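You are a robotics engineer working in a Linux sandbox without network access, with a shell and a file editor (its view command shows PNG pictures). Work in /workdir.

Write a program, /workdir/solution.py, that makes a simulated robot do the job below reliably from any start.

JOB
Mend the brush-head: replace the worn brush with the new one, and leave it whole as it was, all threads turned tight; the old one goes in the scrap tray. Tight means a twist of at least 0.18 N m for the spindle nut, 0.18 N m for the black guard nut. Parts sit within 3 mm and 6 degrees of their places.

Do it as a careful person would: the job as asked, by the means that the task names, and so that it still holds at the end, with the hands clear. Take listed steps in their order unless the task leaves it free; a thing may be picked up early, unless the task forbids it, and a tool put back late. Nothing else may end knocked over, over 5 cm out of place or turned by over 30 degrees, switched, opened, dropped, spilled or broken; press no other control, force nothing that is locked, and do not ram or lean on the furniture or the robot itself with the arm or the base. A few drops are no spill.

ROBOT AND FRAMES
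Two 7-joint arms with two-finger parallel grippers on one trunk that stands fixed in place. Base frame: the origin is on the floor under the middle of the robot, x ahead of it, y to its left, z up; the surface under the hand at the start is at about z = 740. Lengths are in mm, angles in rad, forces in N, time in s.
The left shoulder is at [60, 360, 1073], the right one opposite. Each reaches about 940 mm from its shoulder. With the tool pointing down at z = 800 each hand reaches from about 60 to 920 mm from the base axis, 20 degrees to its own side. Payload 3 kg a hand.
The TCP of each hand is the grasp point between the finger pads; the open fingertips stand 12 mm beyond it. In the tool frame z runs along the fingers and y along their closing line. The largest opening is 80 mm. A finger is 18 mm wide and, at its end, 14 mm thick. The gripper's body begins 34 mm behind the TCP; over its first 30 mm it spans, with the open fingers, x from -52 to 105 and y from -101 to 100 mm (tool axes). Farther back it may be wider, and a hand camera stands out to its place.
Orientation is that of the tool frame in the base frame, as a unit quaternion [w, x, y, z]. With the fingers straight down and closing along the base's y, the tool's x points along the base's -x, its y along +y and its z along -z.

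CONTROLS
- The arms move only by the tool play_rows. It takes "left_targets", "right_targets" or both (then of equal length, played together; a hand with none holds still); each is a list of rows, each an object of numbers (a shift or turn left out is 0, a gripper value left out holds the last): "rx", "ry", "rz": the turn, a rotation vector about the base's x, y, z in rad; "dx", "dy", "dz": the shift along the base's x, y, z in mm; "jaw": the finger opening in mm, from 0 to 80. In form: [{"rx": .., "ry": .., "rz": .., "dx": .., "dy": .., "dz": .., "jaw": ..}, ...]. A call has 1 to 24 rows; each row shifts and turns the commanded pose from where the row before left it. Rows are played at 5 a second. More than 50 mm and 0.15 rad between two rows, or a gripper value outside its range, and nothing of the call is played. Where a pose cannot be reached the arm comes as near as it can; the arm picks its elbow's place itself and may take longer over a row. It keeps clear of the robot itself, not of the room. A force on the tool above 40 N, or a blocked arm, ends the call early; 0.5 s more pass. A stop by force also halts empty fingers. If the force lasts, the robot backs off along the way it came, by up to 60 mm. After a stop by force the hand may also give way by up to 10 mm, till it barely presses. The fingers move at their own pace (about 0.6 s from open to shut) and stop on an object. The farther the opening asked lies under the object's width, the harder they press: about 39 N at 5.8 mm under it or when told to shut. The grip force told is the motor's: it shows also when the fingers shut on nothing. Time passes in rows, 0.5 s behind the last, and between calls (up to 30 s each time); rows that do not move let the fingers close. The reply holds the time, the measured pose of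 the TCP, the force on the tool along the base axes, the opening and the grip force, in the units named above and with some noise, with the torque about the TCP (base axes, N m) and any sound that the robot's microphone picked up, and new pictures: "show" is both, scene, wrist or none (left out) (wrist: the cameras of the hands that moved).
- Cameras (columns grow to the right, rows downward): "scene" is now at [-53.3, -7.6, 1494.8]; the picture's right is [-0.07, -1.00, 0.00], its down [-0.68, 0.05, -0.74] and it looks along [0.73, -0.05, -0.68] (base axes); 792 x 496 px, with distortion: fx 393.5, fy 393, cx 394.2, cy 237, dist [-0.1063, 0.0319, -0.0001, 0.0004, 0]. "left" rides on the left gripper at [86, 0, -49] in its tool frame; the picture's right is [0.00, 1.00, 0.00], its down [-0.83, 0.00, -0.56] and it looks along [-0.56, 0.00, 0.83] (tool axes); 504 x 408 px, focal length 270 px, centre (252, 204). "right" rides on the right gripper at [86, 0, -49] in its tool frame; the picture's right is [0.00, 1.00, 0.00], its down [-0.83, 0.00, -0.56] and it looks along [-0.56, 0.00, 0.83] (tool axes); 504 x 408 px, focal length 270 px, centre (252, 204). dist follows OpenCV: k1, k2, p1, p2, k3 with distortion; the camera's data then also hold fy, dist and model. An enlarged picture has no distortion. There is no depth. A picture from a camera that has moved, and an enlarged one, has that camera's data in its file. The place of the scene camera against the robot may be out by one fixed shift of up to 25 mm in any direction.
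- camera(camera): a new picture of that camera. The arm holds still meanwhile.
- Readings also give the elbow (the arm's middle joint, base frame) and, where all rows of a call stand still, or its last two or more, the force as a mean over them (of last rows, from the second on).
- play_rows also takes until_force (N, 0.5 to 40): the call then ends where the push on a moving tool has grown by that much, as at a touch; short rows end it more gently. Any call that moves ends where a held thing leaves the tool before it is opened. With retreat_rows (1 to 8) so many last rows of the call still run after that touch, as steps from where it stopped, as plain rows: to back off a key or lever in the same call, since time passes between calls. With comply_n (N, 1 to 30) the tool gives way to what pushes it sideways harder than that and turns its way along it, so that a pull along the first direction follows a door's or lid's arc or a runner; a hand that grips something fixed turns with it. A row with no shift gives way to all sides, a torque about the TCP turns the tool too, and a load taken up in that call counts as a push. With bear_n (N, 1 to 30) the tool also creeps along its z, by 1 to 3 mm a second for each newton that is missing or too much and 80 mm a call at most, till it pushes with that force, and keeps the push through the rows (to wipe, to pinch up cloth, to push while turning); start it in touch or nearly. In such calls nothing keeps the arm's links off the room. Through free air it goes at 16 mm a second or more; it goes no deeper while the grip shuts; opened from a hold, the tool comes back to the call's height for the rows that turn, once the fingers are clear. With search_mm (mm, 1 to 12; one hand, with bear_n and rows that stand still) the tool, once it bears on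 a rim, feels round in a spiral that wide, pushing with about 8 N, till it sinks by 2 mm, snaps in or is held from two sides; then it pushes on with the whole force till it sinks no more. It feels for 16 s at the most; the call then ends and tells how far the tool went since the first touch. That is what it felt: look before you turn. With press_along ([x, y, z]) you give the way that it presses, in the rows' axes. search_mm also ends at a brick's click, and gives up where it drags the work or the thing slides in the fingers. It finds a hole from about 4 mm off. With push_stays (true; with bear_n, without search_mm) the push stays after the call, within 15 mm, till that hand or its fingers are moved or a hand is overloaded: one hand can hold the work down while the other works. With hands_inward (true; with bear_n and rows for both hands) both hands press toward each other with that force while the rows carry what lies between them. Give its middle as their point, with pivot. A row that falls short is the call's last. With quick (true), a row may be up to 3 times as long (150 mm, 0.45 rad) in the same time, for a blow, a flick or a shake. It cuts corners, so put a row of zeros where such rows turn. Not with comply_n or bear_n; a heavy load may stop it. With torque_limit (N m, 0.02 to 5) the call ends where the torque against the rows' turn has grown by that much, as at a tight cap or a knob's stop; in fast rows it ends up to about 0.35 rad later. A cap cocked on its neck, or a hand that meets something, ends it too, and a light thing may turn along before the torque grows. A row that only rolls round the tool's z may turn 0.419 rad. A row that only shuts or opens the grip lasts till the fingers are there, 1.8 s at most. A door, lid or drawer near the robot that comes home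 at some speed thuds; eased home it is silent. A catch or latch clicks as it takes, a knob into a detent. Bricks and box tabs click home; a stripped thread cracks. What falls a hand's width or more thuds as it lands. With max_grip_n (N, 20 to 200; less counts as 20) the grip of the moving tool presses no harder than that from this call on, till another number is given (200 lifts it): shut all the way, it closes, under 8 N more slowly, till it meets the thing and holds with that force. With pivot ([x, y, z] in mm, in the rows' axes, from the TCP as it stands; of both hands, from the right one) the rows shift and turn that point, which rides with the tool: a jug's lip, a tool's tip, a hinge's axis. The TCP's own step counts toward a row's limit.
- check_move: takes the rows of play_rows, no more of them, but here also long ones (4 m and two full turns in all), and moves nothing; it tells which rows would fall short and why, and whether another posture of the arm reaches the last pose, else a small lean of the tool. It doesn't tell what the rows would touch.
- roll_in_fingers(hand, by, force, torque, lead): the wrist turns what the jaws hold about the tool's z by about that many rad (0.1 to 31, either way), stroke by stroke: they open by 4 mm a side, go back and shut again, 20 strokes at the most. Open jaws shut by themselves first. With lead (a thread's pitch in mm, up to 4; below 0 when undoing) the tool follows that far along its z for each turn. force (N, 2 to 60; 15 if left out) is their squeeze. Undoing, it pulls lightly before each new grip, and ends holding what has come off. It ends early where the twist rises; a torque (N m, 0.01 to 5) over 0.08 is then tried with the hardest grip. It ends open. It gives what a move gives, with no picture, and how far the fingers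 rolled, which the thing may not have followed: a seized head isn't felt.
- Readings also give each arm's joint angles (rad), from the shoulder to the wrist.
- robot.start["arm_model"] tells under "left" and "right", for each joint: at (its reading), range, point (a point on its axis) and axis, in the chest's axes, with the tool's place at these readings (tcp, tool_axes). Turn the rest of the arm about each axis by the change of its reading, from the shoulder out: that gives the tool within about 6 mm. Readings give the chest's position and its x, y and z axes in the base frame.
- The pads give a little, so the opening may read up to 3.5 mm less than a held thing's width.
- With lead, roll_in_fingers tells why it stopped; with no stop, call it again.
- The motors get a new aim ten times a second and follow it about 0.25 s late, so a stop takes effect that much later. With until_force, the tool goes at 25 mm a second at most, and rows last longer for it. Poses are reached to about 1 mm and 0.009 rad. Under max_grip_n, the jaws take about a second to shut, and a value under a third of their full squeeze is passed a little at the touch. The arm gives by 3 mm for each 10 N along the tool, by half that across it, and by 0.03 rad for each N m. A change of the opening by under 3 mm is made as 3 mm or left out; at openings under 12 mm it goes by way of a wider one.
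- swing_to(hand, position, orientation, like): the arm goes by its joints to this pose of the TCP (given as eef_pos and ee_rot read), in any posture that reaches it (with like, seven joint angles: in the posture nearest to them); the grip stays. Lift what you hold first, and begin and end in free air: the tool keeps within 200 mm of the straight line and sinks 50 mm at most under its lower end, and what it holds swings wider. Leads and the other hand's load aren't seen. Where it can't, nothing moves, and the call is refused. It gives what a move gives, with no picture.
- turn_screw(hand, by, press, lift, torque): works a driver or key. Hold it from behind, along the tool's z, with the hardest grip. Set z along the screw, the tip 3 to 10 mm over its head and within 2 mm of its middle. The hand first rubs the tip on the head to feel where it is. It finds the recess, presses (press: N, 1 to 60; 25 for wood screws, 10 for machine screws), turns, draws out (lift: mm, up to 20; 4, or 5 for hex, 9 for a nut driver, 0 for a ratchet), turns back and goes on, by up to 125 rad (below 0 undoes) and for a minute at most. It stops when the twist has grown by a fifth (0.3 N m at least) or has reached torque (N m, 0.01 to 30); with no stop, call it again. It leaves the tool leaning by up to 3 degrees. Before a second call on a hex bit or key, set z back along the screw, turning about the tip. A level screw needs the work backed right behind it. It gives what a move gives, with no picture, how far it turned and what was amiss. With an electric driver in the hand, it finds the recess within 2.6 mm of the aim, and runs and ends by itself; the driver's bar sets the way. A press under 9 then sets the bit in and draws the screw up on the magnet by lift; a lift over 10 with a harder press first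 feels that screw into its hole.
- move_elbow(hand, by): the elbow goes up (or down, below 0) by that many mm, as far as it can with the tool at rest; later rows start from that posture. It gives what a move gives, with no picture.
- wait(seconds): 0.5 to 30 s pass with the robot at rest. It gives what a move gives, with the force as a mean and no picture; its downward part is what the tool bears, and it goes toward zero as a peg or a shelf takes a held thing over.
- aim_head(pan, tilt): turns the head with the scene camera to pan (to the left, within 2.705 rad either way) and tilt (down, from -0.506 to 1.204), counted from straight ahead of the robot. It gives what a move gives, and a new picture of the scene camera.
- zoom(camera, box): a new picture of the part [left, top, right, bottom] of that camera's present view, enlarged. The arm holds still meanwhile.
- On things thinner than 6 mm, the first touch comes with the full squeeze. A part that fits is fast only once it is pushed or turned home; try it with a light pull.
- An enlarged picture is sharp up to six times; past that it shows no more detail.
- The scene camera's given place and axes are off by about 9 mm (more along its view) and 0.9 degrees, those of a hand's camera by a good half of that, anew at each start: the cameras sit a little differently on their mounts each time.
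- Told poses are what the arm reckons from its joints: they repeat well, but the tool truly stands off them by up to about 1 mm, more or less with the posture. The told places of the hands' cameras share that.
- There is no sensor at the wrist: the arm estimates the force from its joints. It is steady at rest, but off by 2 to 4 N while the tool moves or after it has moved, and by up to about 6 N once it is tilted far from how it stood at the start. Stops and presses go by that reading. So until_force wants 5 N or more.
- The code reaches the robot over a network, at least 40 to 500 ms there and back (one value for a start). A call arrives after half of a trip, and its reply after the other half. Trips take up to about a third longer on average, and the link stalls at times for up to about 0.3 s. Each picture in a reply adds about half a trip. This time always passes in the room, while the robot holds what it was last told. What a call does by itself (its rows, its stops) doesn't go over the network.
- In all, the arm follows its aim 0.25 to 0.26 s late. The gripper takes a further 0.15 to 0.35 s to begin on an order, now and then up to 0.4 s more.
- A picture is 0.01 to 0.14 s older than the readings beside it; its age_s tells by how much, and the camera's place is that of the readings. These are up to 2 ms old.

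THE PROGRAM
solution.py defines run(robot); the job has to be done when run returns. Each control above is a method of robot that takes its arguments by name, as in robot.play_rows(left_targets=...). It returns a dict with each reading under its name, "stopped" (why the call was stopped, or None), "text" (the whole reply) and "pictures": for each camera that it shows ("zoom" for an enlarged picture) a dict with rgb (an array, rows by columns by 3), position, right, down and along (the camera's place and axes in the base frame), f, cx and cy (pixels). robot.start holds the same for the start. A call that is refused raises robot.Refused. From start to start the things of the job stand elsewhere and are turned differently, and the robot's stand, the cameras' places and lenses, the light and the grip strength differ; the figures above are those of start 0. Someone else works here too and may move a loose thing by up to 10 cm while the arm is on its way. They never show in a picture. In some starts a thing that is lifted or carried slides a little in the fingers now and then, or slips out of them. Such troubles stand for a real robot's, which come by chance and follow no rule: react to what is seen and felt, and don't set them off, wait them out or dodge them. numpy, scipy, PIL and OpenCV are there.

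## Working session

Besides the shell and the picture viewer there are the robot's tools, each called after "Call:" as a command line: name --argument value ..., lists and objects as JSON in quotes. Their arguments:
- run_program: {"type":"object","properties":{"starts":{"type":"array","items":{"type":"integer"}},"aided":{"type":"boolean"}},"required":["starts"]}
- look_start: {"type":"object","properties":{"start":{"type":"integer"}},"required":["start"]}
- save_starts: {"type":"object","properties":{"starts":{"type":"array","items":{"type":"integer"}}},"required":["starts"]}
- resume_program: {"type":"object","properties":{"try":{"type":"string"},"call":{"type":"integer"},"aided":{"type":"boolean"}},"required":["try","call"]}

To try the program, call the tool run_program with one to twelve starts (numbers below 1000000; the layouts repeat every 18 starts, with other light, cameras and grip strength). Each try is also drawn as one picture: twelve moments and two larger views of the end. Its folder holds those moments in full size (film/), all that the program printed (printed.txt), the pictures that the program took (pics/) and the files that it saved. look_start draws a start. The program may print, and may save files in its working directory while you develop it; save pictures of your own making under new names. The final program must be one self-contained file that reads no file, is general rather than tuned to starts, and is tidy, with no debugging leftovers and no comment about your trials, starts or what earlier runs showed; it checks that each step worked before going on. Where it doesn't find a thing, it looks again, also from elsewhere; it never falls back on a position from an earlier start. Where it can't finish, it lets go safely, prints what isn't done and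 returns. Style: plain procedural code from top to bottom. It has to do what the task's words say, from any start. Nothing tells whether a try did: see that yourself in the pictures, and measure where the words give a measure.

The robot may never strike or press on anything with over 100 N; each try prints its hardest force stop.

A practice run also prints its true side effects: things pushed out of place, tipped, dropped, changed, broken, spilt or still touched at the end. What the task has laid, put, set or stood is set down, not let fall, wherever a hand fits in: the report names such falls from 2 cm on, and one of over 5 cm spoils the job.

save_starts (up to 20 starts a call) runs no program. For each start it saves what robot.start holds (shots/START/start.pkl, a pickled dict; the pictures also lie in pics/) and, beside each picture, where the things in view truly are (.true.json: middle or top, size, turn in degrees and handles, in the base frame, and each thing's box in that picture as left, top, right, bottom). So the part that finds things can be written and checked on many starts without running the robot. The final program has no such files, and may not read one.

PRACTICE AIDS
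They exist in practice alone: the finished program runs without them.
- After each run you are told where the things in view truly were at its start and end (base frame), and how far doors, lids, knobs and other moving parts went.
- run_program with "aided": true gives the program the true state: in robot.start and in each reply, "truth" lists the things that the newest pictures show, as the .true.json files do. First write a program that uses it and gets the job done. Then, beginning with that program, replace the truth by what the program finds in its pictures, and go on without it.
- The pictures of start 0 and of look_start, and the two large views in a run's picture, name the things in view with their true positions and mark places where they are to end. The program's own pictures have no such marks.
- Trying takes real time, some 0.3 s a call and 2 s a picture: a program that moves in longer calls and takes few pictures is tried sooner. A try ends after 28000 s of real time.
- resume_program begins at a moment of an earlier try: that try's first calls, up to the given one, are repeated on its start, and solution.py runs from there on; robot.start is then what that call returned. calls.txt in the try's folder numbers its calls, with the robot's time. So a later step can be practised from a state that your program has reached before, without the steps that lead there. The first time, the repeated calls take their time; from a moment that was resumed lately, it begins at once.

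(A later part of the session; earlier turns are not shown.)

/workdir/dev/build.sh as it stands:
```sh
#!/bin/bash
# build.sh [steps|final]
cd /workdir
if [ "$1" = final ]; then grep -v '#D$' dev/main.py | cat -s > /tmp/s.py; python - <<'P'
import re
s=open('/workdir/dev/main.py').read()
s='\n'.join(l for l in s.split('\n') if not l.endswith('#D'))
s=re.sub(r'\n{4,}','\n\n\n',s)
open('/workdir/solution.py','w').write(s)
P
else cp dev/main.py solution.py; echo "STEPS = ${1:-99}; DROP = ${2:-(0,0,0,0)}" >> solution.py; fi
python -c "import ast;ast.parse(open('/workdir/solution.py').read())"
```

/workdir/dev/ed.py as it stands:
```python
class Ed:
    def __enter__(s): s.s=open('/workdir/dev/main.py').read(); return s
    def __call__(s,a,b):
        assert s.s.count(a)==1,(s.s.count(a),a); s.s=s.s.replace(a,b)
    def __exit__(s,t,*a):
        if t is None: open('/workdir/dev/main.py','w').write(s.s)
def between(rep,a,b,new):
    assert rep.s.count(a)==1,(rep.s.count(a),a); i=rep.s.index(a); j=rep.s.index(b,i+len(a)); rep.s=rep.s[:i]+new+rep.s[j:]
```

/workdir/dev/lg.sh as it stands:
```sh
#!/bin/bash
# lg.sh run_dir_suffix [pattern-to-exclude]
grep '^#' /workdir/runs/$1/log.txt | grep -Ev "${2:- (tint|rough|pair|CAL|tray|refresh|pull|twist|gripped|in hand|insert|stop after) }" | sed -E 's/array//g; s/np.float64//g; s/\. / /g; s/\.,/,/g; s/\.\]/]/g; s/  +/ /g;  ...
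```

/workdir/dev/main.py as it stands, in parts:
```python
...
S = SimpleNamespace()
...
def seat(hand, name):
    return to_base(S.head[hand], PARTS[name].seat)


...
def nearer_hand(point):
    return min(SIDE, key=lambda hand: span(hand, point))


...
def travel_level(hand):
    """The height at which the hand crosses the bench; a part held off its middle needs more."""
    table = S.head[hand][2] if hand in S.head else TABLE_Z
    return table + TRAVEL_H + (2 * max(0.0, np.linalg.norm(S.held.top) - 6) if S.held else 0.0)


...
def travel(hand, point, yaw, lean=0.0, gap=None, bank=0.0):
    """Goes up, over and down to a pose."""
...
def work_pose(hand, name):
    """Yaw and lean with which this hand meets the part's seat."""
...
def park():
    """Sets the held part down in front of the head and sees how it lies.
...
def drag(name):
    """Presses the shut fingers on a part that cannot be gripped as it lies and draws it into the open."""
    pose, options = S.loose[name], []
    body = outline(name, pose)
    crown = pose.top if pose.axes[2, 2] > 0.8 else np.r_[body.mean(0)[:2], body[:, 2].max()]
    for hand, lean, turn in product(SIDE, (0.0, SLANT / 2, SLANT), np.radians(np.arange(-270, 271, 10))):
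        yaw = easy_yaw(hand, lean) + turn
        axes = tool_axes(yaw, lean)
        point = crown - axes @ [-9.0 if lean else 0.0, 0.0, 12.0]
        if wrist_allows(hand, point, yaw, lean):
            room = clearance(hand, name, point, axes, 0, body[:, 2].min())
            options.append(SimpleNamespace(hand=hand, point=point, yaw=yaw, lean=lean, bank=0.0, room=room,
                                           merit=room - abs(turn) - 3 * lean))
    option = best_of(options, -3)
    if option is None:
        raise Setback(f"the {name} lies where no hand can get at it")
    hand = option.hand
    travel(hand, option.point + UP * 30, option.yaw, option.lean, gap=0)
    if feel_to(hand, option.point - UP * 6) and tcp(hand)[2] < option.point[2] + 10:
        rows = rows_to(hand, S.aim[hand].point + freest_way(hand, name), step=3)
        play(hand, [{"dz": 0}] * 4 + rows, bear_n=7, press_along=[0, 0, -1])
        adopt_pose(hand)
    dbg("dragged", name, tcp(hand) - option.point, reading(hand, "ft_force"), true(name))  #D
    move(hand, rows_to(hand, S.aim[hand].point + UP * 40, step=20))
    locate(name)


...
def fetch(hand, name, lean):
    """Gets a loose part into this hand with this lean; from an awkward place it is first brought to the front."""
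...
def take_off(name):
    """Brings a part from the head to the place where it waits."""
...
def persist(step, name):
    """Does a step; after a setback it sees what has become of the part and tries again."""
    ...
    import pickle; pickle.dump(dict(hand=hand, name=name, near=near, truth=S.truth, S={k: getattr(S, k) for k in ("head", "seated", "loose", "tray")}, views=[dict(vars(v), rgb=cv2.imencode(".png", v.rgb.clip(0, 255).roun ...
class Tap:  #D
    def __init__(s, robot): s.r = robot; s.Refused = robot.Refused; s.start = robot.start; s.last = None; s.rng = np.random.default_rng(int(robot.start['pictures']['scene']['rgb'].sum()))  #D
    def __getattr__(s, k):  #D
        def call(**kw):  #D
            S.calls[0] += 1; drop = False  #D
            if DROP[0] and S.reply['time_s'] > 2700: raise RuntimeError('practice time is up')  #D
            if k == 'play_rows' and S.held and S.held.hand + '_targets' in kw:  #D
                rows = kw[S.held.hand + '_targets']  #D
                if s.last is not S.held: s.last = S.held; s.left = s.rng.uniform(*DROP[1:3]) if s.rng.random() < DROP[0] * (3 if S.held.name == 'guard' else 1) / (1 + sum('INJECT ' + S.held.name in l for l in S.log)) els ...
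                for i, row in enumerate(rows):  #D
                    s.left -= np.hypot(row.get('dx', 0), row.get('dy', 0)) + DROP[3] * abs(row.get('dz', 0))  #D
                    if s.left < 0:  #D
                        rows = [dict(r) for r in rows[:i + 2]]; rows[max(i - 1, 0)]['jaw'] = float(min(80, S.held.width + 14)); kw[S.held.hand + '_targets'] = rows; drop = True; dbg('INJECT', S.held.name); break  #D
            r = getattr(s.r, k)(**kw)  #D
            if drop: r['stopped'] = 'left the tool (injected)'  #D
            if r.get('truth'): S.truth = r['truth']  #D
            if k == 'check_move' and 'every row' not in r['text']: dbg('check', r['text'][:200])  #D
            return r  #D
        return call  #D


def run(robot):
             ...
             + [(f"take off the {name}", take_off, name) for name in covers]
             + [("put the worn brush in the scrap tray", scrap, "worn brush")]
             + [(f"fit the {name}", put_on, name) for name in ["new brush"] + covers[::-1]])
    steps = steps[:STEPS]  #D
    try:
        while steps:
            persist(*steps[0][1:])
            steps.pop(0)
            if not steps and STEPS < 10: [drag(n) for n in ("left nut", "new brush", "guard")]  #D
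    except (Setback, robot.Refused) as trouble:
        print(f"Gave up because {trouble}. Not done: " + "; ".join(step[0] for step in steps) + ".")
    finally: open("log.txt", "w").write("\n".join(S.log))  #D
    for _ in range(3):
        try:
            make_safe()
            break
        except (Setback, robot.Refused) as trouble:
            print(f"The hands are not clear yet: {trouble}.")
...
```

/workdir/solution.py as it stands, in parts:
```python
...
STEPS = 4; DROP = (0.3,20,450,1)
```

```bash
cd /workdir; sed -i 's/point = crown - axes @ \[-9.0 if lean else 0.0, 0.0, 12.0\]/point = crown - axes @ [9.0 if lean else 0.0, 0.0, 12.0]/' dev/main.py; grep -n 'crown - axes' dev/main.py; dev/build.sh 4 '(0.3,20,450,1)'; tail -2 solution.py; cat dev/f.sh
```

```text
1183:        point = crown - axes @ [9.0 if lean else 0.0, 0.0, 12.0]
    dbg("END"); open("log.txt", "w").write("\n".join(S.log) + "\n")  #D
STEPS = 4; DROP = (0.3,20,450,1)
#!/bin/bash
# f.sh run from-pattern [n]
/workdir/dev/lg.sh $1 ' (tint|rough|pair|CAL|tray|refresh|pull|twist|gripped|in hand|insert|stop after|elbow|SWING|RESYNC|suspects) ' 300| sed -E 's/\[\([-0-9]+, [0-9]+\).*\)\] //; s/(True|False) \[[^]]*\]/\1/' | awk "/$2/{f=1} f" | awk '/ FIT /{if(p!=""){n++}; p=$0; next} {if(p!=""){print p (n?" (+" n ")":""); p="";n=0}; print}' | cut -c1-150 | head -${3:-40}
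```

Call:
run_program --starts '[301,304,307,303,306,312]' --aided true

```text
start 301: the program ran to its end; ended at 523 s after 270 calls; force stops 0; side effects: none; picture: runs/025_start301/film.png
truly, at the start (base frame, mm): new brush middle [715.0, 243.0, 766.0], turned 99.0 degrees; green brush middle [720.0, 75.0, 840.0], turned -83.0 degrees; steel flange middle [720.0, 75.0, 859.0], turned -83.0 degrees; brush guard middle [720.0, 75.0, 891.0], turned -83.0 degrees; spindle nut middle [720.0, 75.0, 872.0], turned -83.0 degrees; black guard nut middle [711.0, 152.0, 897.0], turned -83.0 degrees; black guard nut middle [729.0, -3.0, 897.0], turned -83.0 degrees; worn brush middle [720.0, 75.0, 800.0], turned -83.0 degrees; scrap tray top [827.0, -195.0, 756.0], turned -83.0 degrees; scrap tray middle [827.0, -195.0, 764.0], turned -83.0 degrees; polisher gearbox middle [720.0, 75.0, 826.0], turned -83.0 degrees
truly, at the end (base frame, mm): new brush middle [696.0, 270.0, 766.0], turned 99.0 degrees; green brush middle [720.0, 74.0, 840.0], turned -83.0 degrees; steel flange middle [720.0, 74.0, 859.0], turned -83.0 degrees; brush guard middle [410.0, 41.0, 747.0], turned -82.0 degrees; spindle nut middle [720.0, 74.0, 872.0], turned -83.0 degrees; black guard nut middle [482.0, 208.0, 747.0], turned 30.0 degrees; black guard nut middle [523.0, -84.0, 747.0], turned 74.0 degrees; worn brush middle [720.0, 74.0, 800.0], turned -83.0 degrees; scrap tray top [827.0, -195.0, 756.0], turned -83.0 degrees
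Setback: the left nut slipped out of the fingers.
Setback: the guard slipped out of the fingers.
The brush-head is mended.

start 304: the program ran to its end; ended at 726 s after 387 calls; force stops 0; side effects: none; picture: runs/025_start304/film.png
truly, at the start (base frame, mm): new brush middle [755.0, 279.0, 766.0], turned -123.0 degrees; green brush middle [706.0, -27.0, 840.0], turned -96.0 degrees; steel flange middle [706.0, -27.0, 859.0], turned -96.0 degrees; brush guard middle [706.0, -27.0, 891.0], turned -96.0 degrees; spindle nut middle [706.0, -27.0, 872.0], turned -96.0 degrees; black guard nut middle [714.0, 51.0, 897.0], turned -96.0 degrees; black guard nut middle [698.0, -105.0, 897.0], turned -96.0 degrees; worn brush middle [706.0, -27.0, 800.0], turned -96.0 degrees; scrap tray top [752.0, -313.0, 756.0], turned -96.0 degrees; scrap tray middle [752.0, -313.0, 764.0], turned -96.0 degrees; polisher gearbox middle [706.0, -27.0, 826.0], turned -96.0 degrees
truly, at the end (base frame, mm): new brush middle [721.0, 282.0, 766.0], turned -123.0 degrees; green brush middle [707.0, -26.0, 840.0], turned -96.0 degrees; steel flange middle [707.0, -26.0, 859.0], turned -96.0 degrees; brush guard middle [395.0, 5.0, 747.0], turned -95.0 degrees; spindle nut middle [707.0, -26.0, 872.0], turned -96.0 degrees; black guard nut middle [503.0, 154.0, 747.0], turned -99.0 degrees; black guard nut middle [479.0, -139.0, 747.0], turned 61.0 degrees; worn brush middle [707.0, -26.0, 800.0], turned -96.0 degrees; scrap tray top [753.0, -313.0, 756.0], turned -96.0 degrees
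Setback: the left nut slipped out of the fingers.
Setback: the left nut slipped out of the fingers.
The brush-head is mended.

start 307: the program ran to its end; ended at 623 s after 298 calls; force stops 0; side effects: none; picture: runs/025_start307/film.png
truly, at the start (base frame, mm): new brush middle [756.0, 250.0, 766.0], turned -7.0 degrees; green brush middle [762.0, 11.0, 840.0], turned -76.0 degrees; steel flange middle [762.0, 11.0, 859.0], turned -76.0 degrees; brush guard middle [762.0, 11.0, 891.0], turned -76.0 degrees; spindle nut middle [762.0, 11.0, 872.0], turned -76.0 degrees; black guard nut middle [743.0, 87.0, 897.0], turned -76.0 degrees; black guard nut middle [780.0, -65.0, 897.0], turned -76.0 degrees; worn brush middle [762.0, 11.0, 800.0], turned -76.0 degrees; scrap tray top [901.0, -243.0, 756.0], turned -76.0 degrees; polisher gearbox middle [762.0, 11.0, 826.0], turned -76.0 degrees
truly, at the end (base frame, mm): new brush middle [733.0, 275.0, 766.0], turned -7.0 degrees; green brush middle [761.0, 11.0, 840.0], turned -76.0 degrees; steel flange middle [761.0, 11.0, 859.0], turned -76.0 degrees; brush guard middle [459.0, -63.0, 747.0], turned -81.0 degrees; spindle nut middle [761.0, 11.0, 872.0], turned -76.0 degrees; black guard nut middle [509.0, 114.0, 747.0], turned 45.0 degrees; black guard nut middle [585.0, -171.0, 747.0], turned 88.0 degrees; worn brush middle [761.0, 11.0, 800.0], turned -76.0 degrees; scrap tray top [901.0, -243.0, 756.0], turned -76.0 degrees
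Setback: the left nut slipped out of the fingers.
Setback: the guard slipped out of the fingers.
The brush-head is mended.

start 303: the program ran to its end; ended at 576 s after 284 calls; force stops 0; side effects: none; picture: runs/025_start303/film.png
truly, at the start (base frame, mm): new brush middle [820.0, 252.0, 766.0], turned 123.0 degrees; green brush middle [710.0, 29.0, 840.0], turned -97.0 degrees; steel flange middle [710.0, 29.0, 859.0], turned -97.0 degrees; brush guard middle [710.0, 29.0, 891.0], turned -97.0 degrees; spindle nut middle [710.0, 29.0, 872.0], turned -97.0 degrees; black guard nut middle [720.0, 107.0, 897.0], turned -97.0 degrees; black guard nut middle [700.0, -48.0, 897.0], turned -97.0 degrees; worn brush middle [710.0, 29.0, 800.0], turned -97.0 degrees; scrap tray top [750.0, -258.0, 756.0], turned -97.0 degrees; scrap tray middle [750.0, -258.0, 764.0], turned -97.0 degrees
truly, at the end (base frame, mm): new brush middle [787.0, 256.0, 766.0], turned 123.0 degrees; green brush middle [711.0, 30.0, 840.0], turned -97.0 degrees; steel flange middle [711.0, 30.0, 859.0], turned -97.0 degrees; brush guard middle [408.0, 85.0, 747.0], turned -96.0 degrees; spindle nut middle [711.0, 30.0, 872.0], turned -97.0 degrees; black guard nut middle [511.0, 216.0, 747.0], turned 105.0 degrees; black guard nut middle [480.0, -78.0, 747.0], turned 149.0 degrees; worn brush middle [711.0, 30.0, 800.0], turned -97.0 degrees; scrap tray top [750.0, -258.0, 756.0], turned -97.0 degrees
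Setback: the guard slipped out of the fingers.
Setback: the guard slipped out of the fingers.
The brush-head is mended.

start 306: the program ran to its end; ended at 545 s after 275 calls; force stops 0; side effects: none; picture: runs/025_start306/film.png
truly, at the start (base frame, mm): new brush middle [684.0, 192.0, 766.0], turned 155.0 degrees; green brush middle [659.0, -37.0, 840.0], turned -93.0 degrees; steel flange middle [659.0, -37.0, 859.0], turned -93.0 degrees; brush guard middle [659.0, -37.0, 891.0], turned -93.0 degrees; spindle nut middle [659.0, -37.0, 872.0], turned -93.0 degrees; black guard nut middle [663.0, 41.0, 897.0], turned -93.0 degrees; black guard nut middle [654.0, -115.0, 897.0], turned -93.0 degrees; worn brush middle [659.0, -37.0, 800.0], turned -93.0 degrees; scrap tray top [718.0, -321.0, 756.0], turned -93.0 degrees; scrap tray middle [718.0, -321.0, 764.0], turned -93.0 degrees; polisher gearbox middle [659.0, -37.0, 826.0], turned -93.0 degrees; polisher kit board middle [664.0, -37.0, 751.0], turned -93.0 degrees
truly, at the end (base frame, mm): new brush middle [669.0, 223.0, 766.0], turned 155.0 degrees; green brush middle [659.0, -37.0, 840.0], turned -93.0 degrees; steel flange middle [659.0, -37.0, 859.0], turned -93.0 degrees; brush guard middle [352.0, -1.0, 747.0], turned -93.0 degrees; spindle nut middle [659.0, -37.0, 872.0], turned -93.0 degrees; black guard nut middle [452.0, 134.0, 747.0], turned 139.0 degrees; black guard nut middle [437.0, -159.0, 747.0], turned 64.0 degrees; worn brush middle [659.0, -37.0, 800.0], turned -93.0 degrees; scrap tray top [718.0, -320.0, 756.0], turned -93.0 degrees
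Setback: the left nut slipped out of the fingers.
Setback: the guard slipped out of the fingers.
The brush-head is mended.

start 312: the program ran to its end; ended at 510 s after 254 calls; force stops 0; side effects: none; picture: runs/025_start312/film.png
truly, at the start (base frame, mm): new brush middle [756.0, 294.0, 766.0], turned -143.0 degrees; green brush middle [686.0, -15.0, 840.0], turned -97.0 degrees; steel flange middle [686.0, -15.0, 859.0], turned -97.0 degrees; brush guard middle [686.0, -15.0, 891.0], turned -97.0 degrees; spindle nut middle [686.0, -15.0, 872.0], turned -97.0 degrees; black guard nut middle [695.0, 62.0, 897.0], turned -97.0 degrees; black guard nut middle [676.0, -93.0, 897.0], turned -97.0 degrees; worn brush middle [686.0, -15.0, 800.0], turned -97.0 degrees; scrap tray top [726.0, -302.0, 756.0], turned -97.0 degrees; polisher gearbox middle [686.0, -15.0, 826.0], turned -97.0 degrees
truly, at the end (base frame, mm): new brush middle [723.0, 299.0, 766.0], turned -143.0 degrees; green brush middle [686.0, -15.0, 840.0], turned -97.0 degrees; steel flange middle [686.0, -15.0, 859.0], turned -97.0 degrees; brush guard middle [381.0, 41.0, 747.0], turned -97.0 degrees; spindle nut middle [686.0, -15.0, 872.0], turned -97.0 degrees; black guard nut middle [486.0, 172.0, 747.0], turned 15.0 degrees; black guard nut middle [456.0, -121.0, 747.0], turned 151.0 degrees; worn brush middle [686.0, -15.0, 800.0], turned -97.0 degrees; scrap tray top [726.0, -302.0, 756.0], turned -97.0 degrees
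Setback: the guard slipped out of the fingers.
The brush-head is mended.
```

```bash
cd /workdir; for s in 301 303 304 306 307 312; do echo "== $s"; dev/f.sh 025_start$s '===== take_off guard' 26; done
```

```text
== 301
[298|167] ===== take_off guard
[314|176] best of 27 0 left [0 -280 13] [-83 -0 0] room 8.0 merit 7.9
[320|180] INJECT guard
[322|181] SETBACK the guard slipped out of the fingers
[364|202] FIT guard 0.61 [-0.2 -278.6 3 ] tilt 0.0 True T[443 43 747]y-84t0 (+1)
[378|204] best of 119 0 right [-129.94 -204.21 26.13] [97 0 0] room 8.0 merit 8.0
[392|209] dragged left nut [-19.8 27.45 -0.25] [-0.1 -2.5 6.4] T[482 208 747]y30t0 T[523 -84 747]y74t0
[408|222] FIT left nut 0.58 [-160.6 -221.3 7.1] tilt 3.0 True T[482 208 747]y30t0 T[523 -84 747]y74t0
[408|223] best of 21 0 left [-168.57 14.53 52 ] [-83 0 0] room 8.0 merit 8.0
[428|227] dragged new brush [-20.1 26.18 0.15] [0.7 -2.7 7.2] T[697 270 766]y99t0
[439|239] FIT new brush 0.59 [-197.6 -1.1 25.7] tilt 0.0 True T[696 270 766]y99t0
[453|241] best of 148 0 right [-0.09 -278.37 18.13] [97 0 0] room 8.0 merit 8.0
[467|246] dragged guard [-32.28 -2.56 -0.15] [2.9 -0.2 5.6] T[410 41 747]y-82t0
[510|269] FIT guard 0.62 [-1.9 -311.9 2.7] tilt 0.0 True T[410 41 747]y-82t0 (+1)
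[523|270] END
== 303
[278|148] ===== take_off guard
[297|157] best of 27 0 left [-0 -280 13] [-97 -0 0] room 8.0 merit 8.0
[297|158] INJECT guard
[301|159] SETBACK the guard slipped out of the fingers
[341|180] FIT guard 0.6 [-0.8 -229 3 ] tilt 2.0 True T[484 59 747]y-96t0 (+1)
[341|181] best of 48 0 left [-0.78 -228.88 13 ] [-96 0 -0] room 8.0 merit 6.2
[359|185] rescue guard 47.8 48 [-0.36 -0.59 -0.03] T[483 59 747]y-96t0
[360|187] best of 27 0 left [-0 -280 13] [-97 -0 0] room 8.0 merit 8.0
[364|189] INJECT guard
[367|190] SETBACK the guard slipped out of the fingers
[412|212] FIT guard 0.6 [0.7 -279.3 2.8] tilt 2.0 True T[433 64 747]y-96t0 (+1)
[425|214] best of 114 0 right [-130.44 -204.75 25.81] [83 0 0] room 8.0 merit 8.0
[442|220] dragged left nut [-10.77 32.02 -0.43] [1 -2.7 7.1] T[512 216 747]y105t0 T[480 -78 747]y149t0
[463|236] FIT left nut 0.56 [-160.4 -220.5 7.1] tilt 3.0 True T[511 216 747]y105t0 T[480 -78 747]y149t0
[463|237] best of 16 0 left [-233.82 80.99 52 ] [-27 0 0] room 8.0 merit 6.8
[484|241] dragged new brush [-33.21 4.92 -0.03] [2.4 -0.2 7.4] T[787 256 766]y123t0
[496|253] FIT new brush 0.61 [-233.8 47.7 25.9] tilt 1.0 True T[787 256 766]y123t0
[510|255] best of 150 0 right [0.47 -278.56 17.81] [83 0 0] room 8.0 merit 8.0
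[524|259] dragged guard [-24.46 19.94 -0.43] [1.7 -3.2 8.2] T[408 85 747]y-96t0
[562|282] FIT guard 0.61 [-17 -307.6 2.6] tilt 1.0 True T[408 85 747]y-96t0 (+1)
[576|284] END
== 304
[559|306] ===== take_off guard
[572|314] best of 27 0 right [0 -280 13] [84 -0 0] room 8.0 merit 7.9
[580|317] set down guard [0.32 -0.4 -0.11] T[429 1 747]y-95t0
[582|320] spot guard 0.58 [0.44 -0.38 0 ] [0.33 -279.52 6 ] 84.6 T[429 1 747]y-95t0 [428.92 0.82 745.91]
[582|321] best of 125 0 right [-129.21 -204.69 26.07] [84 0 0] room 8.0 merit 8.0
[596|325] dragged left nut [-13.44 32.12 0.01] [1.3 -2.8 6.7] T[503 154 747]y-99t0 T[479 -139 747]y61t0
[612|338] FIT left nut 0.62 [-159.6 -220.9 7.2] tilt 3.0 True T[503 154 747]y-99t0 T[479 -139 747]y61t0
[612|339] best of 52 0 left [-309.07 17.68 52 ] [-96 0 0] room 8.0 merit 8.0
[632|343] dragged new brush [-34.33 2.67 0.21] [3.5 -0.7 5.7] T[721 282 766]y-123t0
[643|355] FIT new brush 0.63 [-308.7 -16.2 26 ] tilt 1.0 True T[721 282 766]y-123t0
[656|357] best of 150 0 right [0.33 -279.52 18 ] [84 0 0] room 8.0 merit 8.0
[670|362] dragged guard [-34.22 3.68 -0.01] [1.1 -1 6.1] T[396 5 747]y-95t0
[713|386] FIT guard 0.61 [-1.1 -312.5 2.9] tilt 1.0 True T[395 5 747]y-95t0 (+1)
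[726|387] END
== 306
[322|169] ===== take_off guard
[336|177] best of 27 0 right [-0 -280 13] [87 -0 0] room 8.0 merit 7.9
[339|180] INJECT guard
[343|181] SETBACK the guard slipped out of the fingers
[375|200] FIT guard 0.64 [-1.1 -237.1 2.7] tilt 0.0 True T[423 -21 747]y-93t0 (+1)
[375|201] best of 49 0 right [-1.09 -237.12 13 ] [87 0 -0] room 8.0 merit 6.3
[393|205] rescue guard 47.9 48 [-0.08 0.72 -0.75] T[422 -21 747]y-93t0
[395|207] best of 27 0 right [-0 -280 13] [87 -0 0] room 8.0 merit 8.0
[403|210] set down guard [0.29 0.44 -0.75] T[380 -20 747]y-93t0
[406|213] spot guard 0.58 [0.46 0.35 0 ] [-0.38 -279.56 6 ] 86.7 T[380 -20 747]y-93t0 [379.77 -20.19 746.05]
[406|214] best of 128 0 right [-128.28 -198.76 25.98] [87 0 0] room 8.0 merit 8.0
[420|218] dragged left nut [-14.8 31.17 -0.03] [2.9 -1.1 6.8] T[453 134 747]y139t0 T[437 -159 747]y64t0
[438|231] FIT left nut 0.61 [-159 -216.1 7.1] tilt 3.0 True T[452 134 747]y139t0 T[437 -159 747]y64t0
[438|232] best of 55 0 left [-229.83 11.99 52 ] [-93 0 0] room 8.0 merit 8.0
[459|236] dragged new brush [-14.08 29.2 0.27] [2.4 -1.3 7.5] T[670 223 766]y155t0
[472|248] FIT new brush 0.6 [-259.6 -4.1 25.5] tilt 0.0 True T[669 223 766]y155t0
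[487|250] best of 150 0 right [-0.38 -279.56 18 ] [87 0 0] room 8.0 merit 8.0
[501|254] dragged guard [-27.97 19.79 -0.05] [1.9 -1.4 6 ] T[352 0 747]y-93t0
[532|274] FIT guard 0.66 [-17.4 -309 2.7] tilt 1.0 True T[352 -1 747]y-93t0 (+1)
[545|275] END
== 307
[338|168] ===== take_off guard
[359|179] best of 27 0 left [-0 -280 13] [-76 -0 0] room 8.0 merit 8.0
[363|181] SETBACK the guard slipped out of the fingers
[437|218] FIT guard 0.49 [-0.3 0.3 146.7] tilt 1.0 True T[761 12 891]y-76t0 (+3)
[462|228] best of 27 0 left [0 -280 13] [-76 -0 0] room 8.0 merit 8.0
[470|231] set down guard [0.87 -0.39 -0.66] T[489 -55 747]y-76t0
[473|234] spot guard 0.56 [0.4 0.81 0 ] [-0.69 -279.42 6 ] 103.8 T[489 -55 747]y-76t0 [489.43 -54 746.86]
[480|236] best of 131 0 right [-130.6 -204.15 26.63] [104 0 0] room 8.0 merit 8.0
[494|240] dragged left nut [-21.32 24.18 -0.66] [1.8 0.5 7.8] T[510 114 747]y45t0 T[585 -171 747]y88t0
[515|254] FIT left nut 0.57 [-159.4 -220.4 6.9] tilt 3.0 True T[509 114 747]y45t0 T[585 -171 747]y88t0
[515|255] best of 43 0 left [-232.25 52 52 ] [-76 0 0] room 8.0 merit 8.0
[536|259] dragged new brush [-22.58 24.2 -0.36] [3.5 -3.7 5.7] T[734 274 766]y-7t0
[550|271] FIT new brush 0.53 [-262 35.4 25.7] tilt 1.0 True T[733 275 766]y-7t0
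[565|273] best of 151 0 right [-1.72 -279.57 18.63] [104 0 0] room 8.0 merit 8.0
[579|277] dragged guard [-31.53 -8.5 -0.86] [2.4 0 6.2] T[460 -63 747]y-81t0
[611|297] FIT guard 0.65 [-0.1 -311.4 3 ] tilt 1.0 True T[459 -63 747]y-81t0 (+1)
[623|298] END
== 312
[285|153] ===== take_off guard
[299|161] best of 27 0 right [0 -280 13] [83 -0 0] room 8.0 merit 8.0
[303|163] INJECT guard
[306|164] SETBACK the guard slipped out of the fingers
[350|185] FIT guard 0.61 [0.5 -280.3 2.9] tilt 1.0 True T[408 19 747]y-97t0 (+1)
[364|187] best of 127 0 right [-130.17 -203.71 26.18] [83 0 0] room 8.0 merit 8.0
[378|192] dragged left nut [-10.92 32.16 -0.61] [2.3 -3.9 6.7] T[487 172 747]y15t0 T[456 -121 747]y151t0
[394|205] FIT left nut 0.56 [-161.5 -220.7 7 ] tilt 3.0 True T[486 172 747]y15t0 T[456 -121 747]y151t0
[394|206] best of 51 0 left [-316.2 32.42 52 ] [-97 0 0] room 8.0 merit 8.0
[414|210] dragged new brush [-33.85 4.83 -0.11] [1.5 1.8 6.7] T[723 299 766]y-143t0
[426|222] FIT new brush 0.58 [-317.2 -1.1 25.5] tilt 0.0 True T[723 299 766]y-143t0
[440|224] best of 146 0 right [1.27 -279.13 18.18] [83 0 0] room 8.0 merit 8.0
[455|229] dragged guard [-27.79 23.38 -0.81] [1.7 -2.6 8.2] T[381 41 747]y-97t0
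[498|253] FIT guard 0.63 [-18.1 -309.5 2.7] tilt 1.0 True T[381 41 747]y-97t0 (+1)
[510|254] END
```

```bash
cd /workdir/dev; cat > /tmp/e1.py <<'E'
from ed import *
with Ed() as rep:
    rep('''            if not steps and STEPS < 10: [drag(n) for n in ("left nut", "new brush", "guard")]  #D
''','''            if not steps and STEPS < 10:  #D
                for n in ["guard"] * 6:  #D
                    if S.reply["time_s"] < 1500: S.first = True; persist(trial, n); print("trial ok")  #D
''')
    rep('''class Tap:  #D
''','''def trial(name):  #D
    if S.first:  #D
        S.first = False; hand = nearer_hand(seat("right", name)); yaw, lean = work_pose(hand, name); fetch(hand, name, lean)  #D
        travel(hand, np.r_[seat(hand, name)[:2], travel_level(hand)], yaw, lean)  #D
        S.robot.last = S.held; S.robot.left = S.robot.rng.uniform(*DROP[1:3]); park()  #D
    take_off(name)  #D
class Tap:  #D
''')
E
PYTHONPATH=. python /tmp/e1.py; cd ..; for s in 301 303 304 306 307; do grep -h -B1 -A1 'INJECT guard' runs/024_start$s/log.txt | grep -o ' at \[[^]]*\]' | head -4 | tr '\n' ' '; echo; done; dev/build.sh 4 '(0,30,190,0)'
```

```text
 at [ -0.9  -79.9  211.68] 
 at [  -0.18 -281.57  211.71]  at [  -0.2  -281.37  152.41]  at [ -0.47 -80.69 213.01]  at [ -80.19 -280.66  360.61] 
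 at [   0.72 -240.91  210.57] 
 at [   0.78 -280.26  187.16]  at [  0.3  -78.72 211.26] 
 at [ -0.33 -80.77 212.87] 
```

Call:
run_program --starts '[320,321,322,323,324,325]' --aided true

```text
start 320: the program ran to its end; ended at 5346 s after 2333 calls; force stops 1, the hardest at 40 N; side effects: none; picture: runs/026_start320/film.png
truly, at the start (base frame, mm): new brush middle [726.0, 122.0, 766.0], turned -169.0 degrees; green brush middle [652.0, -46.0, 840.0], turned -93.0 degrees; steel flange middle [652.0, -46.0, 859.0], turned -93.0 degrees; brush guard middle [652.0, -46.0, 891.0], turned -93.0 degrees; spindle nut middle [652.0, -46.0, 872.0], turned -93.0 degrees; black guard nut middle [656.0, 31.0, 897.0], turned -93.0 degrees; black guard nut middle [648.0, -124.0, 897.0], turned -93.0 degrees; worn brush middle [652.0, -46.0, 800.0], turned -93.0 degrees; scrap tray top [712.0, -330.0, 756.0], turned -93.0 degrees; polisher gearbox middle [652.0, -46.0, 826.0], turned -93.0 degrees; scrap tray middle [712.0, -330.0, 764.0], turned -93.0 degrees; polisher kit board middle [657.0, -47.0, 751.0], turned -93.0 degrees
truly, at the end (base frame, mm): new brush middle [726.0, 122.0, 766.0], turned -169.0 degrees; green brush middle [653.0, -47.0, 840.0], turned -93.0 degrees; steel flange middle [653.0, -47.0, 859.0], turned -93.0 degrees; brush guard middle [559.0, -35.0, 759.0], turned -93.0 degrees; spindle nut middle [653.0, -47.0, 872.0], turned -93.0 degrees; black guard nut middle [455.0, 94.0, 747.0], turned 19.0 degrees; black guard nut middle [430.0, -170.0, 747.0], turned 64.0 degrees; worn brush middle [653.0, -47.0, 800.0], turned -93.0 degrees; scrap tray top [712.0, -330.0, 756.0], turned -93.0 degrees
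Setback: the guard slipped out of the fingers.
trial ok
Setback: the guard slipped out of the fingers.
Setback: the guard could not be laid aside.
Setback: the guard could not be laid aside.
Setback: the guard could not be laid aside.
Setback: the guard could not be laid aside.
Setback: the guard could not be laid aside.
Setback: the guard could not be laid aside.
Setback: the guard could not be laid aside.
Setback: the guard could not be laid aside.
Setback: the guard could not be laid aside.
Setback: the guard could not be laid aside.
Setback: the guard could not be laid aside.
Gave up because the guard could not be laid aside. Not done: .
The brush-head is mended.

start 321: the program ran to its end; ended at 5974 s after 2815 calls; force stops 0; side effects: ph guard was dropped, not set down; picture: runs/026_start321/film.png
truly, at the start (base frame, mm): new brush middle [820.0, 252.0, 766.0], turned 123.0 degrees; green brush middle [710.0, 29.0, 840.0], turned -97.0 degrees; steel flange middle [710.0, 29.0, 859.0], turned -97.0 degrees; brush guard middle [710.0, 29.0, 891.0], turned -97.0 degrees; spindle nut middle [710.0, 29.0, 872.0], turned -97.0 degrees; black guard nut middle [720.0, 107.0, 897.0], turned -97.0 degrees; black guard nut middle [700.0, -48.0, 897.0], turned -97.0 degrees; worn brush middle [710.0, 29.0, 800.0], turned -97.0 degrees; scrap tray top [750.0, -258.0, 756.0], turned -97.0 degrees; scrap tray middle [750.0, -258.0, 764.0], turned -97.0 degrees; polisher gearbox middle [710.0, 29.0, 826.0], turned -97.0 degrees
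truly, at the end (base frame, mm): new brush middle [820.0, 252.0, 766.0], turned 123.0 degrees; green brush middle [711.0, 30.0, 840.0], turned -97.0 degrees; steel flange middle [711.0, 30.0, 859.0], turned -97.0 degrees; brush guard middle [628.0, 44.0, 759.0], turned -97.0 degrees; spindle nut middle [711.0, 30.0, 872.0], turned -97.0 degrees; black guard nut middle [523.0, 185.0, 747.0], turned 104.0 degrees; black guard nut middle [481.0, -77.0, 747.0], turned 150.0 degrees; worn brush middle [711.0, 30.0, 800.0], turned -97.0 degrees; scrap tray top [750.0, -258.0, 756.0], turned -97.0 degrees
Setback: the guard slipped out of the fingers.
trial ok
Setback: the guard slipped out of the fingers.
trial ok
Setback: the guard slipped out of the fingers.
trial ok
Setback: the guard slipped out of the fingers.
trial ok
Setback: the guard slipped out of the fingers.
trial ok
Setback: the guard slipped out of the fingers.
Setback: the guard could not be laid aside.
Setback: the guard could not be laid aside.
Setback: the guard could not be laid aside.
Setback: the guard could not be laid aside.
Setback: the guard could not be laid aside.
Setback: the guard could not be laid aside.
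Setback: the guard could not be laid aside.
Setback: the guard could not be laid aside.
Setback: the guard could not be laid aside.
Setback: the guard could not be laid aside.
Setback: the guard could not be laid aside.
Gave up because the guard could not be laid aside. Not done: .
The brush-head is mended.

start 322: the program ran to its end; ended at 1311 s after 688 calls; force stops 0; side effects: ph guard was dropped, not set down; picture: runs/026_start322/film.png
truly, at the start (base frame, mm): new brush middle [755.0, 279.0, 766.0], turned -123.0 degrees; green brush middle [706.0, -27.0, 840.0], turned -96.0 degrees; steel flange middle [706.0, -27.0, 859.0], turned -96.0 degrees; brush guard middle [706.0, -27.0, 891.0], turned -96.0 degrees; spindle nut middle [706.0, -27.0, 872.0], turned -96.0 degrees; black guard nut middle [714.0, 51.0, 897.0], turned -96.0 degrees; black guard nut middle [698.0, -105.0, 897.0], turned -96.0 degrees; worn brush middle [706.0, -27.0, 800.0], turned -96.0 degrees; scrap tray top [752.0, -313.0, 756.0], turned -96.0 degrees; scrap tray middle [752.0, -313.0, 764.0], turned -96.0 degrees; polisher gearbox middle [706.0, -27.0, 826.0], turned -96.0 degrees; polisher kit board middle [711.0, -27.0, 751.0], turned -96.0 degrees
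truly, at the end (base frame, mm): new brush middle [755.0, 279.0, 766.0], turned -123.0 degrees; green brush middle [708.0, -27.0, 840.0], turned -96.0 degrees; steel flange middle [708.0, -27.0, 859.0], turned -96.0 degrees; brush guard middle [428.0, 3.0, 747.0], turned -96.0 degrees; spindle nut middle [708.0, -27.0, 872.0], turned -96.0 degrees; black guard nut middle [516.0, 124.0, 747.0], turned 16.0 degrees; black guard nut middle [478.0, -138.0, 747.0], turned 62.0 degrees; worn brush middle [708.0, -27.0, 800.0], turned -96.0 degrees; scrap tray top [753.0, -313.0, 756.0], turned -96.0 degrees
Setback: the guard slipped out of the fingers.
trial ok
Setback: the guard slipped out of the fingers.
Setback: something is in the way of the guard.
Setback: something is in the way of the guard.
trial ok
Setback: the guard slipped out of the fingers.
trial ok
Setback: the guard slipped out of the fingers.
Setback: the guard slipped out of the fingers.
trial ok
Setback: the guard slipped out of the fingers.
trial ok
Setback: the guard slipped out of the fingers.
trial ok
The brush-head is mended.

start 323: the program ran to its end; ended at 5302 s after 2358 calls; force stops 0; side effects: none; picture: runs/026_start323/film.png
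truly, at the start (base frame, mm): new brush middle [731.0, 111.0, 766.0], turned 128.0 degrees; green brush middle [651.0, -61.0, 840.0], turned -97.0 degrees; steel flange middle [651.0, -61.0, 859.0], turned -97.0 degrees; brush guard middle [651.0, -61.0, 891.0], turned -97.0 degrees; spindle nut middle [651.0, -61.0, 872.0], turned -97.0 degrees; black guard nut middle [662.0, 16.0, 897.0], turned -97.0 degrees; black guard nut middle [641.0, -138.0, 897.0], turned -97.0 degrees; worn brush middle [651.0, -61.0, 800.0], turned -97.0 degrees; scrap tray top [690.0, -348.0, 756.0], turned -97.0 degrees; polisher gearbox middle [651.0, -61.0, 826.0], turned -97.0 degrees; scrap tray middle [690.0, -348.0, 764.0], turned -97.0 degrees; polisher kit board middle [656.0, -62.0, 751.0], turned -97.0 degrees
truly, at the end (base frame, mm): new brush middle [732.0, 111.0, 766.0], turned 128.0 degrees; green brush middle [652.0, -61.0, 840.0], turned -97.0 degrees; steel flange middle [652.0, -61.0, 859.0], turned -97.0 degrees; brush guard middle [574.0, -43.0, 760.0], turned -95.0 degrees; spindle nut middle [652.0, -61.0, 872.0], turned -97.0 degrees; black guard nut middle [465.0, 94.0, 747.0], turned 15.0 degrees; black guard nut middle [420.0, -167.0, 747.0], turned 151.0 degrees; worn brush middle [652.0, -61.0, 800.0], turned -97.0 degrees; scrap tray top [690.0, -348.0, 756.0], turned -97.0 degrees; scrap tray middle [690.0, -348.0, 764.0], turned -97.0 degrees
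Setback: the guard slipped out of the fingers.
trial ok
Setback: the guard slipped out of the fingers.
trial ok
Setback: the guard slipped out of the fingers.
Setback: the guard could not be laid aside.
Setback: the guard could not be laid aside.
Setback: the guard could not be laid aside.
Setback: the guard could not be laid aside.
Setback: the guard could not be laid aside.
Setback: the guard could not be laid aside.
Setback: the guard could not be laid aside.
Setback: the guard could not be laid aside.
Setback: the guard could not be laid aside.
Setback: the guard could not be laid aside.
Setback: the guard could not be laid aside.
Gave up because the guard could not be laid aside. Not done: .
The brush-head is mended.

start 324: the program ran to its end; ended at 628 s after 328 calls; force stops 0; side effects: none; picture: runs/026_start324/film.png
truly, at the start (base frame, mm): new brush middle [684.0, 192.0, 766.0], turned 155.0 degrees; green brush middle [659.0, -37.0, 840.0], turned -93.0 degrees; steel flange middle [659.0, -37.0, 859.0], turned -93.0 degrees; brush guard middle [659.0, -37.0, 891.0], turned -93.0 degrees; spindle nut middle [659.0, -37.0, 872.0], turned -93.0 degrees; black guard nut middle [663.0, 41.0, 897.0], turned -93.0 degrees; black guard nut middle [654.0, -114.0, 897.0], turned -93.0 degrees; worn brush middle [659.0, -37.0, 800.0], turned -93.0 degrees; scrap tray top [718.0, -320.0, 756.0], turned -93.0 degrees; scrap tray middle [718.0, -320.0, 764.0], turned -93.0 degrees; brush-head leaflet middle [932.0, 188.0, 873.0], turned -93.0 degrees; polisher gearbox middle [659.0, -37.0, 826.0], turned -93.0 degrees; polisher kit board middle [664.0, -37.0, 751.0], turned -93.0 degrees
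truly, at the end (base frame, mm): green brush middle [659.0, -37.0, 840.0], turned -93.0 degrees; steel flange middle [659.0, -37.0, 859.0], turned -93.0 degrees; brush guard middle [547.0, 166.0, 759.0], turned 14.0 degrees; spindle nut middle [659.0, -37.0, 872.0], turned -93.0 degrees; black guard nut middle [467.0, 100.0, 747.0], turned 18.0 degrees; black guard nut middle [437.0, -159.0, 747.0], turned 64.0 degrees; worn brush middle [659.0, -37.0, 800.0], turned -93.0 degrees; scrap tray top [718.0, -320.0, 756.0], turned -93.0 degrees; polisher gearbox middle [659.0, -37.0, 826.0], turned -93.0 degrees; polisher kit board middle [664.0, -37.0, 751.0], turned -93.0 degrees
Setback: the guard slipped out of the fingers.
trial ok
Setback: the guard slipped out of the fingers.
Setback: the left hand was held up: out of reach.
Setback: the left hand was held up: out of reach.
Setback: the left hand was held up: out of reach.
Setback: the left hand was held up: out of reach.
Setback: the left hand was held up: out of reach.
Setback: the left hand was held up: out of reach.
Setback: the left hand was held up: out of reach.
Setback: the left hand was held up: out of reach.
Setback: the left hand was held up: out of reach.
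Setback: the left hand was held up: out of reach.
Setback: the left hand was held up: out of reach.
Gave up because the left hand was held up: out of reach. Not done: .
The hands are not clear yet: the left hand was held up: out of reach.
The hands are not clear yet: the left hand was held up: out of reach.
The hands are not clear yet: the left hand was held up: out of reach.
The brush-head is mended.

start 325: the program ran to its end; ended at 5427 s after 2219 calls; force stops 0; side effects: ph guard was dropped, not set down; picture: runs/026_start325/film.png
truly, at the start (base frame, mm): new brush middle [756.0, 250.0, 766.0], turned -7.0 degrees; green brush middle [762.0, 11.0, 840.0], turned -76.0 degrees; steel flange middle [762.0, 11.0, 859.0], turned -76.0 degrees; brush guard middle [762.0, 11.0, 891.0], turned -76.0 degrees; spindle nut middle [762.0, 11.0, 872.0], turned -76.0 degrees; black guard nut middle [743.0, 87.0, 897.0], turned -76.0 degrees; black guard nut middle [780.0, -65.0, 897.0], turned -76.0 degrees; worn brush middle [762.0, 11.0, 800.0], turned -76.0 degrees; scrap tray top [901.0, -243.0, 756.0], turned -76.0 degrees
truly, at the end (base frame, mm): new brush middle [758.0, 250.0, 766.0], turned -7.0 degrees; green brush middle [764.0, 11.0, 840.0], turned -77.0 degrees; steel flange middle [764.0, 11.0, 859.0], turned -77.0 degrees; brush guard middle [490.0, -57.0, 747.0], turned -76.0 degrees; spindle nut middle [764.0, 11.0, 872.0], turned -76.0 degrees; black guard nut middle [532.0, 89.0, 747.0], turned 37.0 degrees; black guard nut middle [581.0, -172.0, 747.0], turned 93.0 degrees; worn brush middle [764.0, 11.0, 800.0], turned -77.0 degrees; scrap tray top [902.0, -243.0, 756.0], turned -76.0 degrees
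Setback: the guard slipped out of the fingers.
trial ok
Setback: the guard slipped out of the fingers.
trial ok
Setback: the guard slipped out of the fingers.
trial ok
Setback: the guard slipped out of the fingers.
Setback: the guard slipped out of the fingers.
trial ok
Setback: the guard slipped out of the fingers.
trial ok
Setback: the guard slipped out of the fingers.
Setback: the guard could not be laid aside.
Setback: the guard could not be laid aside.
Setback: the guard could not be laid aside.
Setback: the guard could not be laid aside.
Setback: the guard could not be laid aside.
Setback: the guard could not be laid aside.
Setback: the guard could not be laid aside.
trial ok
The brush-head is mended.
```

```bash
cd /workdir; for s in 320 323; do echo "== $s"; dev/f.sh 026_start$s 'could not be laid' 12; done; echo; grep -n -B9 -m1 'SETBACK the left hand was held' runs/026_start324/log.txt | cut -c1-330; grep -n -A7 -m1 'SETBACK the left hand was held' runs/026_start324/log.txt | cut -c1-400
```

```text
== 320
[900|445] SETBACK the guard could not be laid aside
[964|472] FIT guard 0.62 [-2 -94.8 14.5] tilt 1.0 True T[558 -40 759]y-93t0 (+1)
[964|472] none of 0
[964|473] best of 29 0 right [-2.06 -109.61 20.12] [177 45 0] room 8.0 merit 5.6
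[981|476] dragged guard [0.11 -1.17 12.63] [-0.3 -2.6 3 ] T[558 -39 759]y-93t0
[1024|497] FIT guard 0.59 [-2.5 -94.3 14.4] tilt 1.0 True T[558 -39 759]y-93t0 (+1)
[1024|497] none of 0
[1024|498] best of 27 0 right [-2.54 -109.17 20.12] [177 45 0] room 8.0 merit 5.6
[1042|501] dragged guard [-0.76 1.07 12.83] [0.4 -2.4 0.9] T[558 -39 759]y-93t0
[1090|525] FIT guard 0.64 [-2.6 -94.8 14.7] tilt 1.0 True T[558 -39 759]y-93t0 (+1)
[1090|525] none of 0
[1090|526] best of 32 0 right [-2.58 -109.65 20.12] [177 45 0] room 8.0 merit 5.6
== 323
[982|486] SETBACK the guard could not be laid aside
[1038|509] FIT guard 0.58 [-2.1 -79.7 24.1] tilt 177.0 True T[573 -49 760]y-95t178 (+1)
[1038|509] none of 0
[1038|510] best of 14 0 right [-2.04 -94.43 30.81] [173 45 0] room 8.0 merit 5.6
[1055|513] dragged guard [-0.86 -0.62 10.17] [0.2 1.3 1.5] T[573 -49 760]y-95t178
[1098|535] FIT guard 0.56 [-2.4 -79.7 23.6] tilt 177.0 True T[573 -49 760]y-95t178 (+1)
[1098|535] none of 0
[1098|536] best of 14 0 right [-2.39 -94.4 29.96] [173 45 0] room 8.0 merit 5.6
[1116|539] dragged guard [0.36 -0.67 11.31] [0.1 0.6 2.7] T[573 -49 760]y-95t179
[1164|564] FIT guard 0.58 [-2.7 -79.8 23.2] tilt 179.0 True T[573 -49 760]y-95t179 (+1)
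[1164|564] none of 0
[1164|565] best of 14 0 right [-2.64 -94.6 30.23] [173 45 0] room 8.0 merit 5.6

293-[576.9|283] l n=1  at [-181.15 -132.72  175.51] e=[ 0.85 -0.81  0.55] yaw=-163 lean=90 eR=[ 2. -1.  1.] F=[ 0.9 -3.6 -1.7] Tz=0.6 w=47.8 g=37.7 q=[-1.17 -1.56  2.18  2.31  1.69 -0.47 -2.86]  
294-[579.0|284] l n=24 {'until_force': 6} at [-181.64 -132.95  161.21] e=[ 0.65 -0.31 46.25] yaw=-163 lean=90 eR=[ 2. -1.  1.] F=[ 2.  -4.  -1.2] Tz=0.63 w=47.8 g=37.8 q=[-1.19 -1.57  2.21  2.28  1.71 -0.49 -2.86] stopped in row 7 (left hand): the arm was blocked; the commanded pose is now the measured one ['the left forearm lea
295-[580.5|285] l n=19 {'until_force': 8} at [-182.63 -133.1   161.61] e=[ 0.55  0.69 46.65] yaw=-163 lean=90 eR=[-4. -3.  3.] F=[ 0.8 -5.1 -1.3] Tz=0.72 w=47.8 g=38.1 q=[-1.19 -1.57  2.21  2.28  1.72 -0.49 -2.86] stopped in row 3 (left hand): the arm was blocked (forearm on something outside); the commanded pose is now th ['the
296-# [580|285] set down guard [ 0.55  0.69 26.65] T[563. 161. 870.]y17t68
297-[581.9|286] l n=1  at [-182.52 -133.3   161.81] e=[-0.2 -0.1  0.2] yaw=-163 lean=90 eR=[ 0. -1.  0.] F=[ 0.3 -5.4  0.1] Tz=0.7 w=60.7 g=0.1 q=[-1.19 -1.57  2.21  2.28  1.72 -0.5  -2.86]  ['the left forearm leant on something, up to 5 N', 'hardest press of base, trunk or arm so far: 39 N']
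298-[585.9|287] l n=16  at [-167.02 -175.72  221.71] e=[-0.35 -0.2   0.1 ] yaw=-163 lean=90 eR=[ 4. -2. -3.] F=[ 1.1 -4.5  0. ] Tz=0.5 w=60.7 g=0.1 q=[-1.02 -1.46  2.12  2.39  1.87 -0.45 -3.1 ]  ['hardest press of base, trunk or arm so far: 39 N']
299-[588.0|288] l n=22  at [-168.32 -175.79  220.21] e=[-58.15 -19.54 -49.79] yaw=-3 lean=0 eR=[ 1273.   141. -2520.] F=[ 0.7 -2.7  0. ] Tz=0.39 w=60.7 g=0.1 q=[-1.44 -0.45  2.35  2.42  1.71 -0.57 -3.65]  ['hardest press of base, trunk or arm so far: 39 N']
300-# [588|288] RESYNC [-58.15 -19.54 -49.79]
301-[588.9|289] l n=22  at [-169.43 -175.55  220.01] e=[-57.85 -18.44 -49.99] yaw=-3 lean=0 eR=[ 1272.   140. -2518.] F=[ 0.4 -2.6 -0.1] Tz=0.33 w=60.7 g=0.0 q=[-1.44 -0.45  2.35  2.43  1.7  -0.57 -3.65]  ['hardest press of base, trunk or arm so far: 39 N']
302:# [589|289] SETBACK the left hand was held up: out of reach
302:# [589|289] SETBACK the left hand was held up: out of reach
303-[590.0|290] l n=21  at [-169.43 -175.65  219.91] e=[  42.8 -328.2 -139.3] yaw=0 lean=0 eR=[ 1285.   177. -2563.] F=[ 0.5 -2.6  0. ] Tz=0.35 w=60.7 g=0.0 q=[-1.44 -0.45  2.35  2.43  1.7  -0.57 -3.65]  ['hardest press of base, trunk or arm so far: 39 N']
304-[591.0|291] l n=2  at [-169.41 -175.85  223.71] e=[ -0.2   0.  -85.5] yaw=-163 lean=53 eR=[-11. -10.  -1.] F=[ 1.4 -1.9  0.2] Tz=0.41 w=60.7 g=0.1 q=[-1.43 -0.44  2.34  2.43  1.7  -0.58 -3.64]  ['hardest press of base, trunk or arm so far: 39 N']
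305-# [591|291] RESYNC [ -0.2   0.  -85.5]
306-[592.0|292] l n=2  at [-170.3  -176.1   228.11] e=[ -0.4   0.9 -81.1] yaw=-163 lean=53 eR=[-11. -10.  -1.] F=[-0.6 -2.5  0.6] Tz=0.19 w=60.7 g=0.1 q=[-1.42 -0.43  2.33  2.43  1.71 -0.58 -3.66]  ['hardest press of base, trunk or arm so far: 39 N']
307-# [592|292] SETBACK the left hand was held up: out of reach
308-[593.0|293] l n=21  at [-170.41 -176.01  228.11] e=[  42.5 -327.2 -131.1] yaw=0 lean=0 eR=[ 1296.   174. -2558.] F=[-0.6 -2.6  0.6] Tz=0.2 w=60.7 g=0.0 q=[-1.42 -0.43  2.33  2.43  1.71 -0.58 -3.66]  ['hardest press of base, trunk or arm so far: 39 N']
309-[594.0|294] l n=2  at [-171.9  -176.19  232.31] e=[ -0.1   1.5 -76.9] yaw=-163 lean=54 eR=[-24. -11.  -8.] F=[ 0.7 -2.4  0.3] Tz=0.17 w=60.7 g=0.1 q=[-1.4  -0.41  2.31  2.45  1.67 -0.58 -3.63]  ['hardest press of base, trunk or arm so far: 39 N']
```

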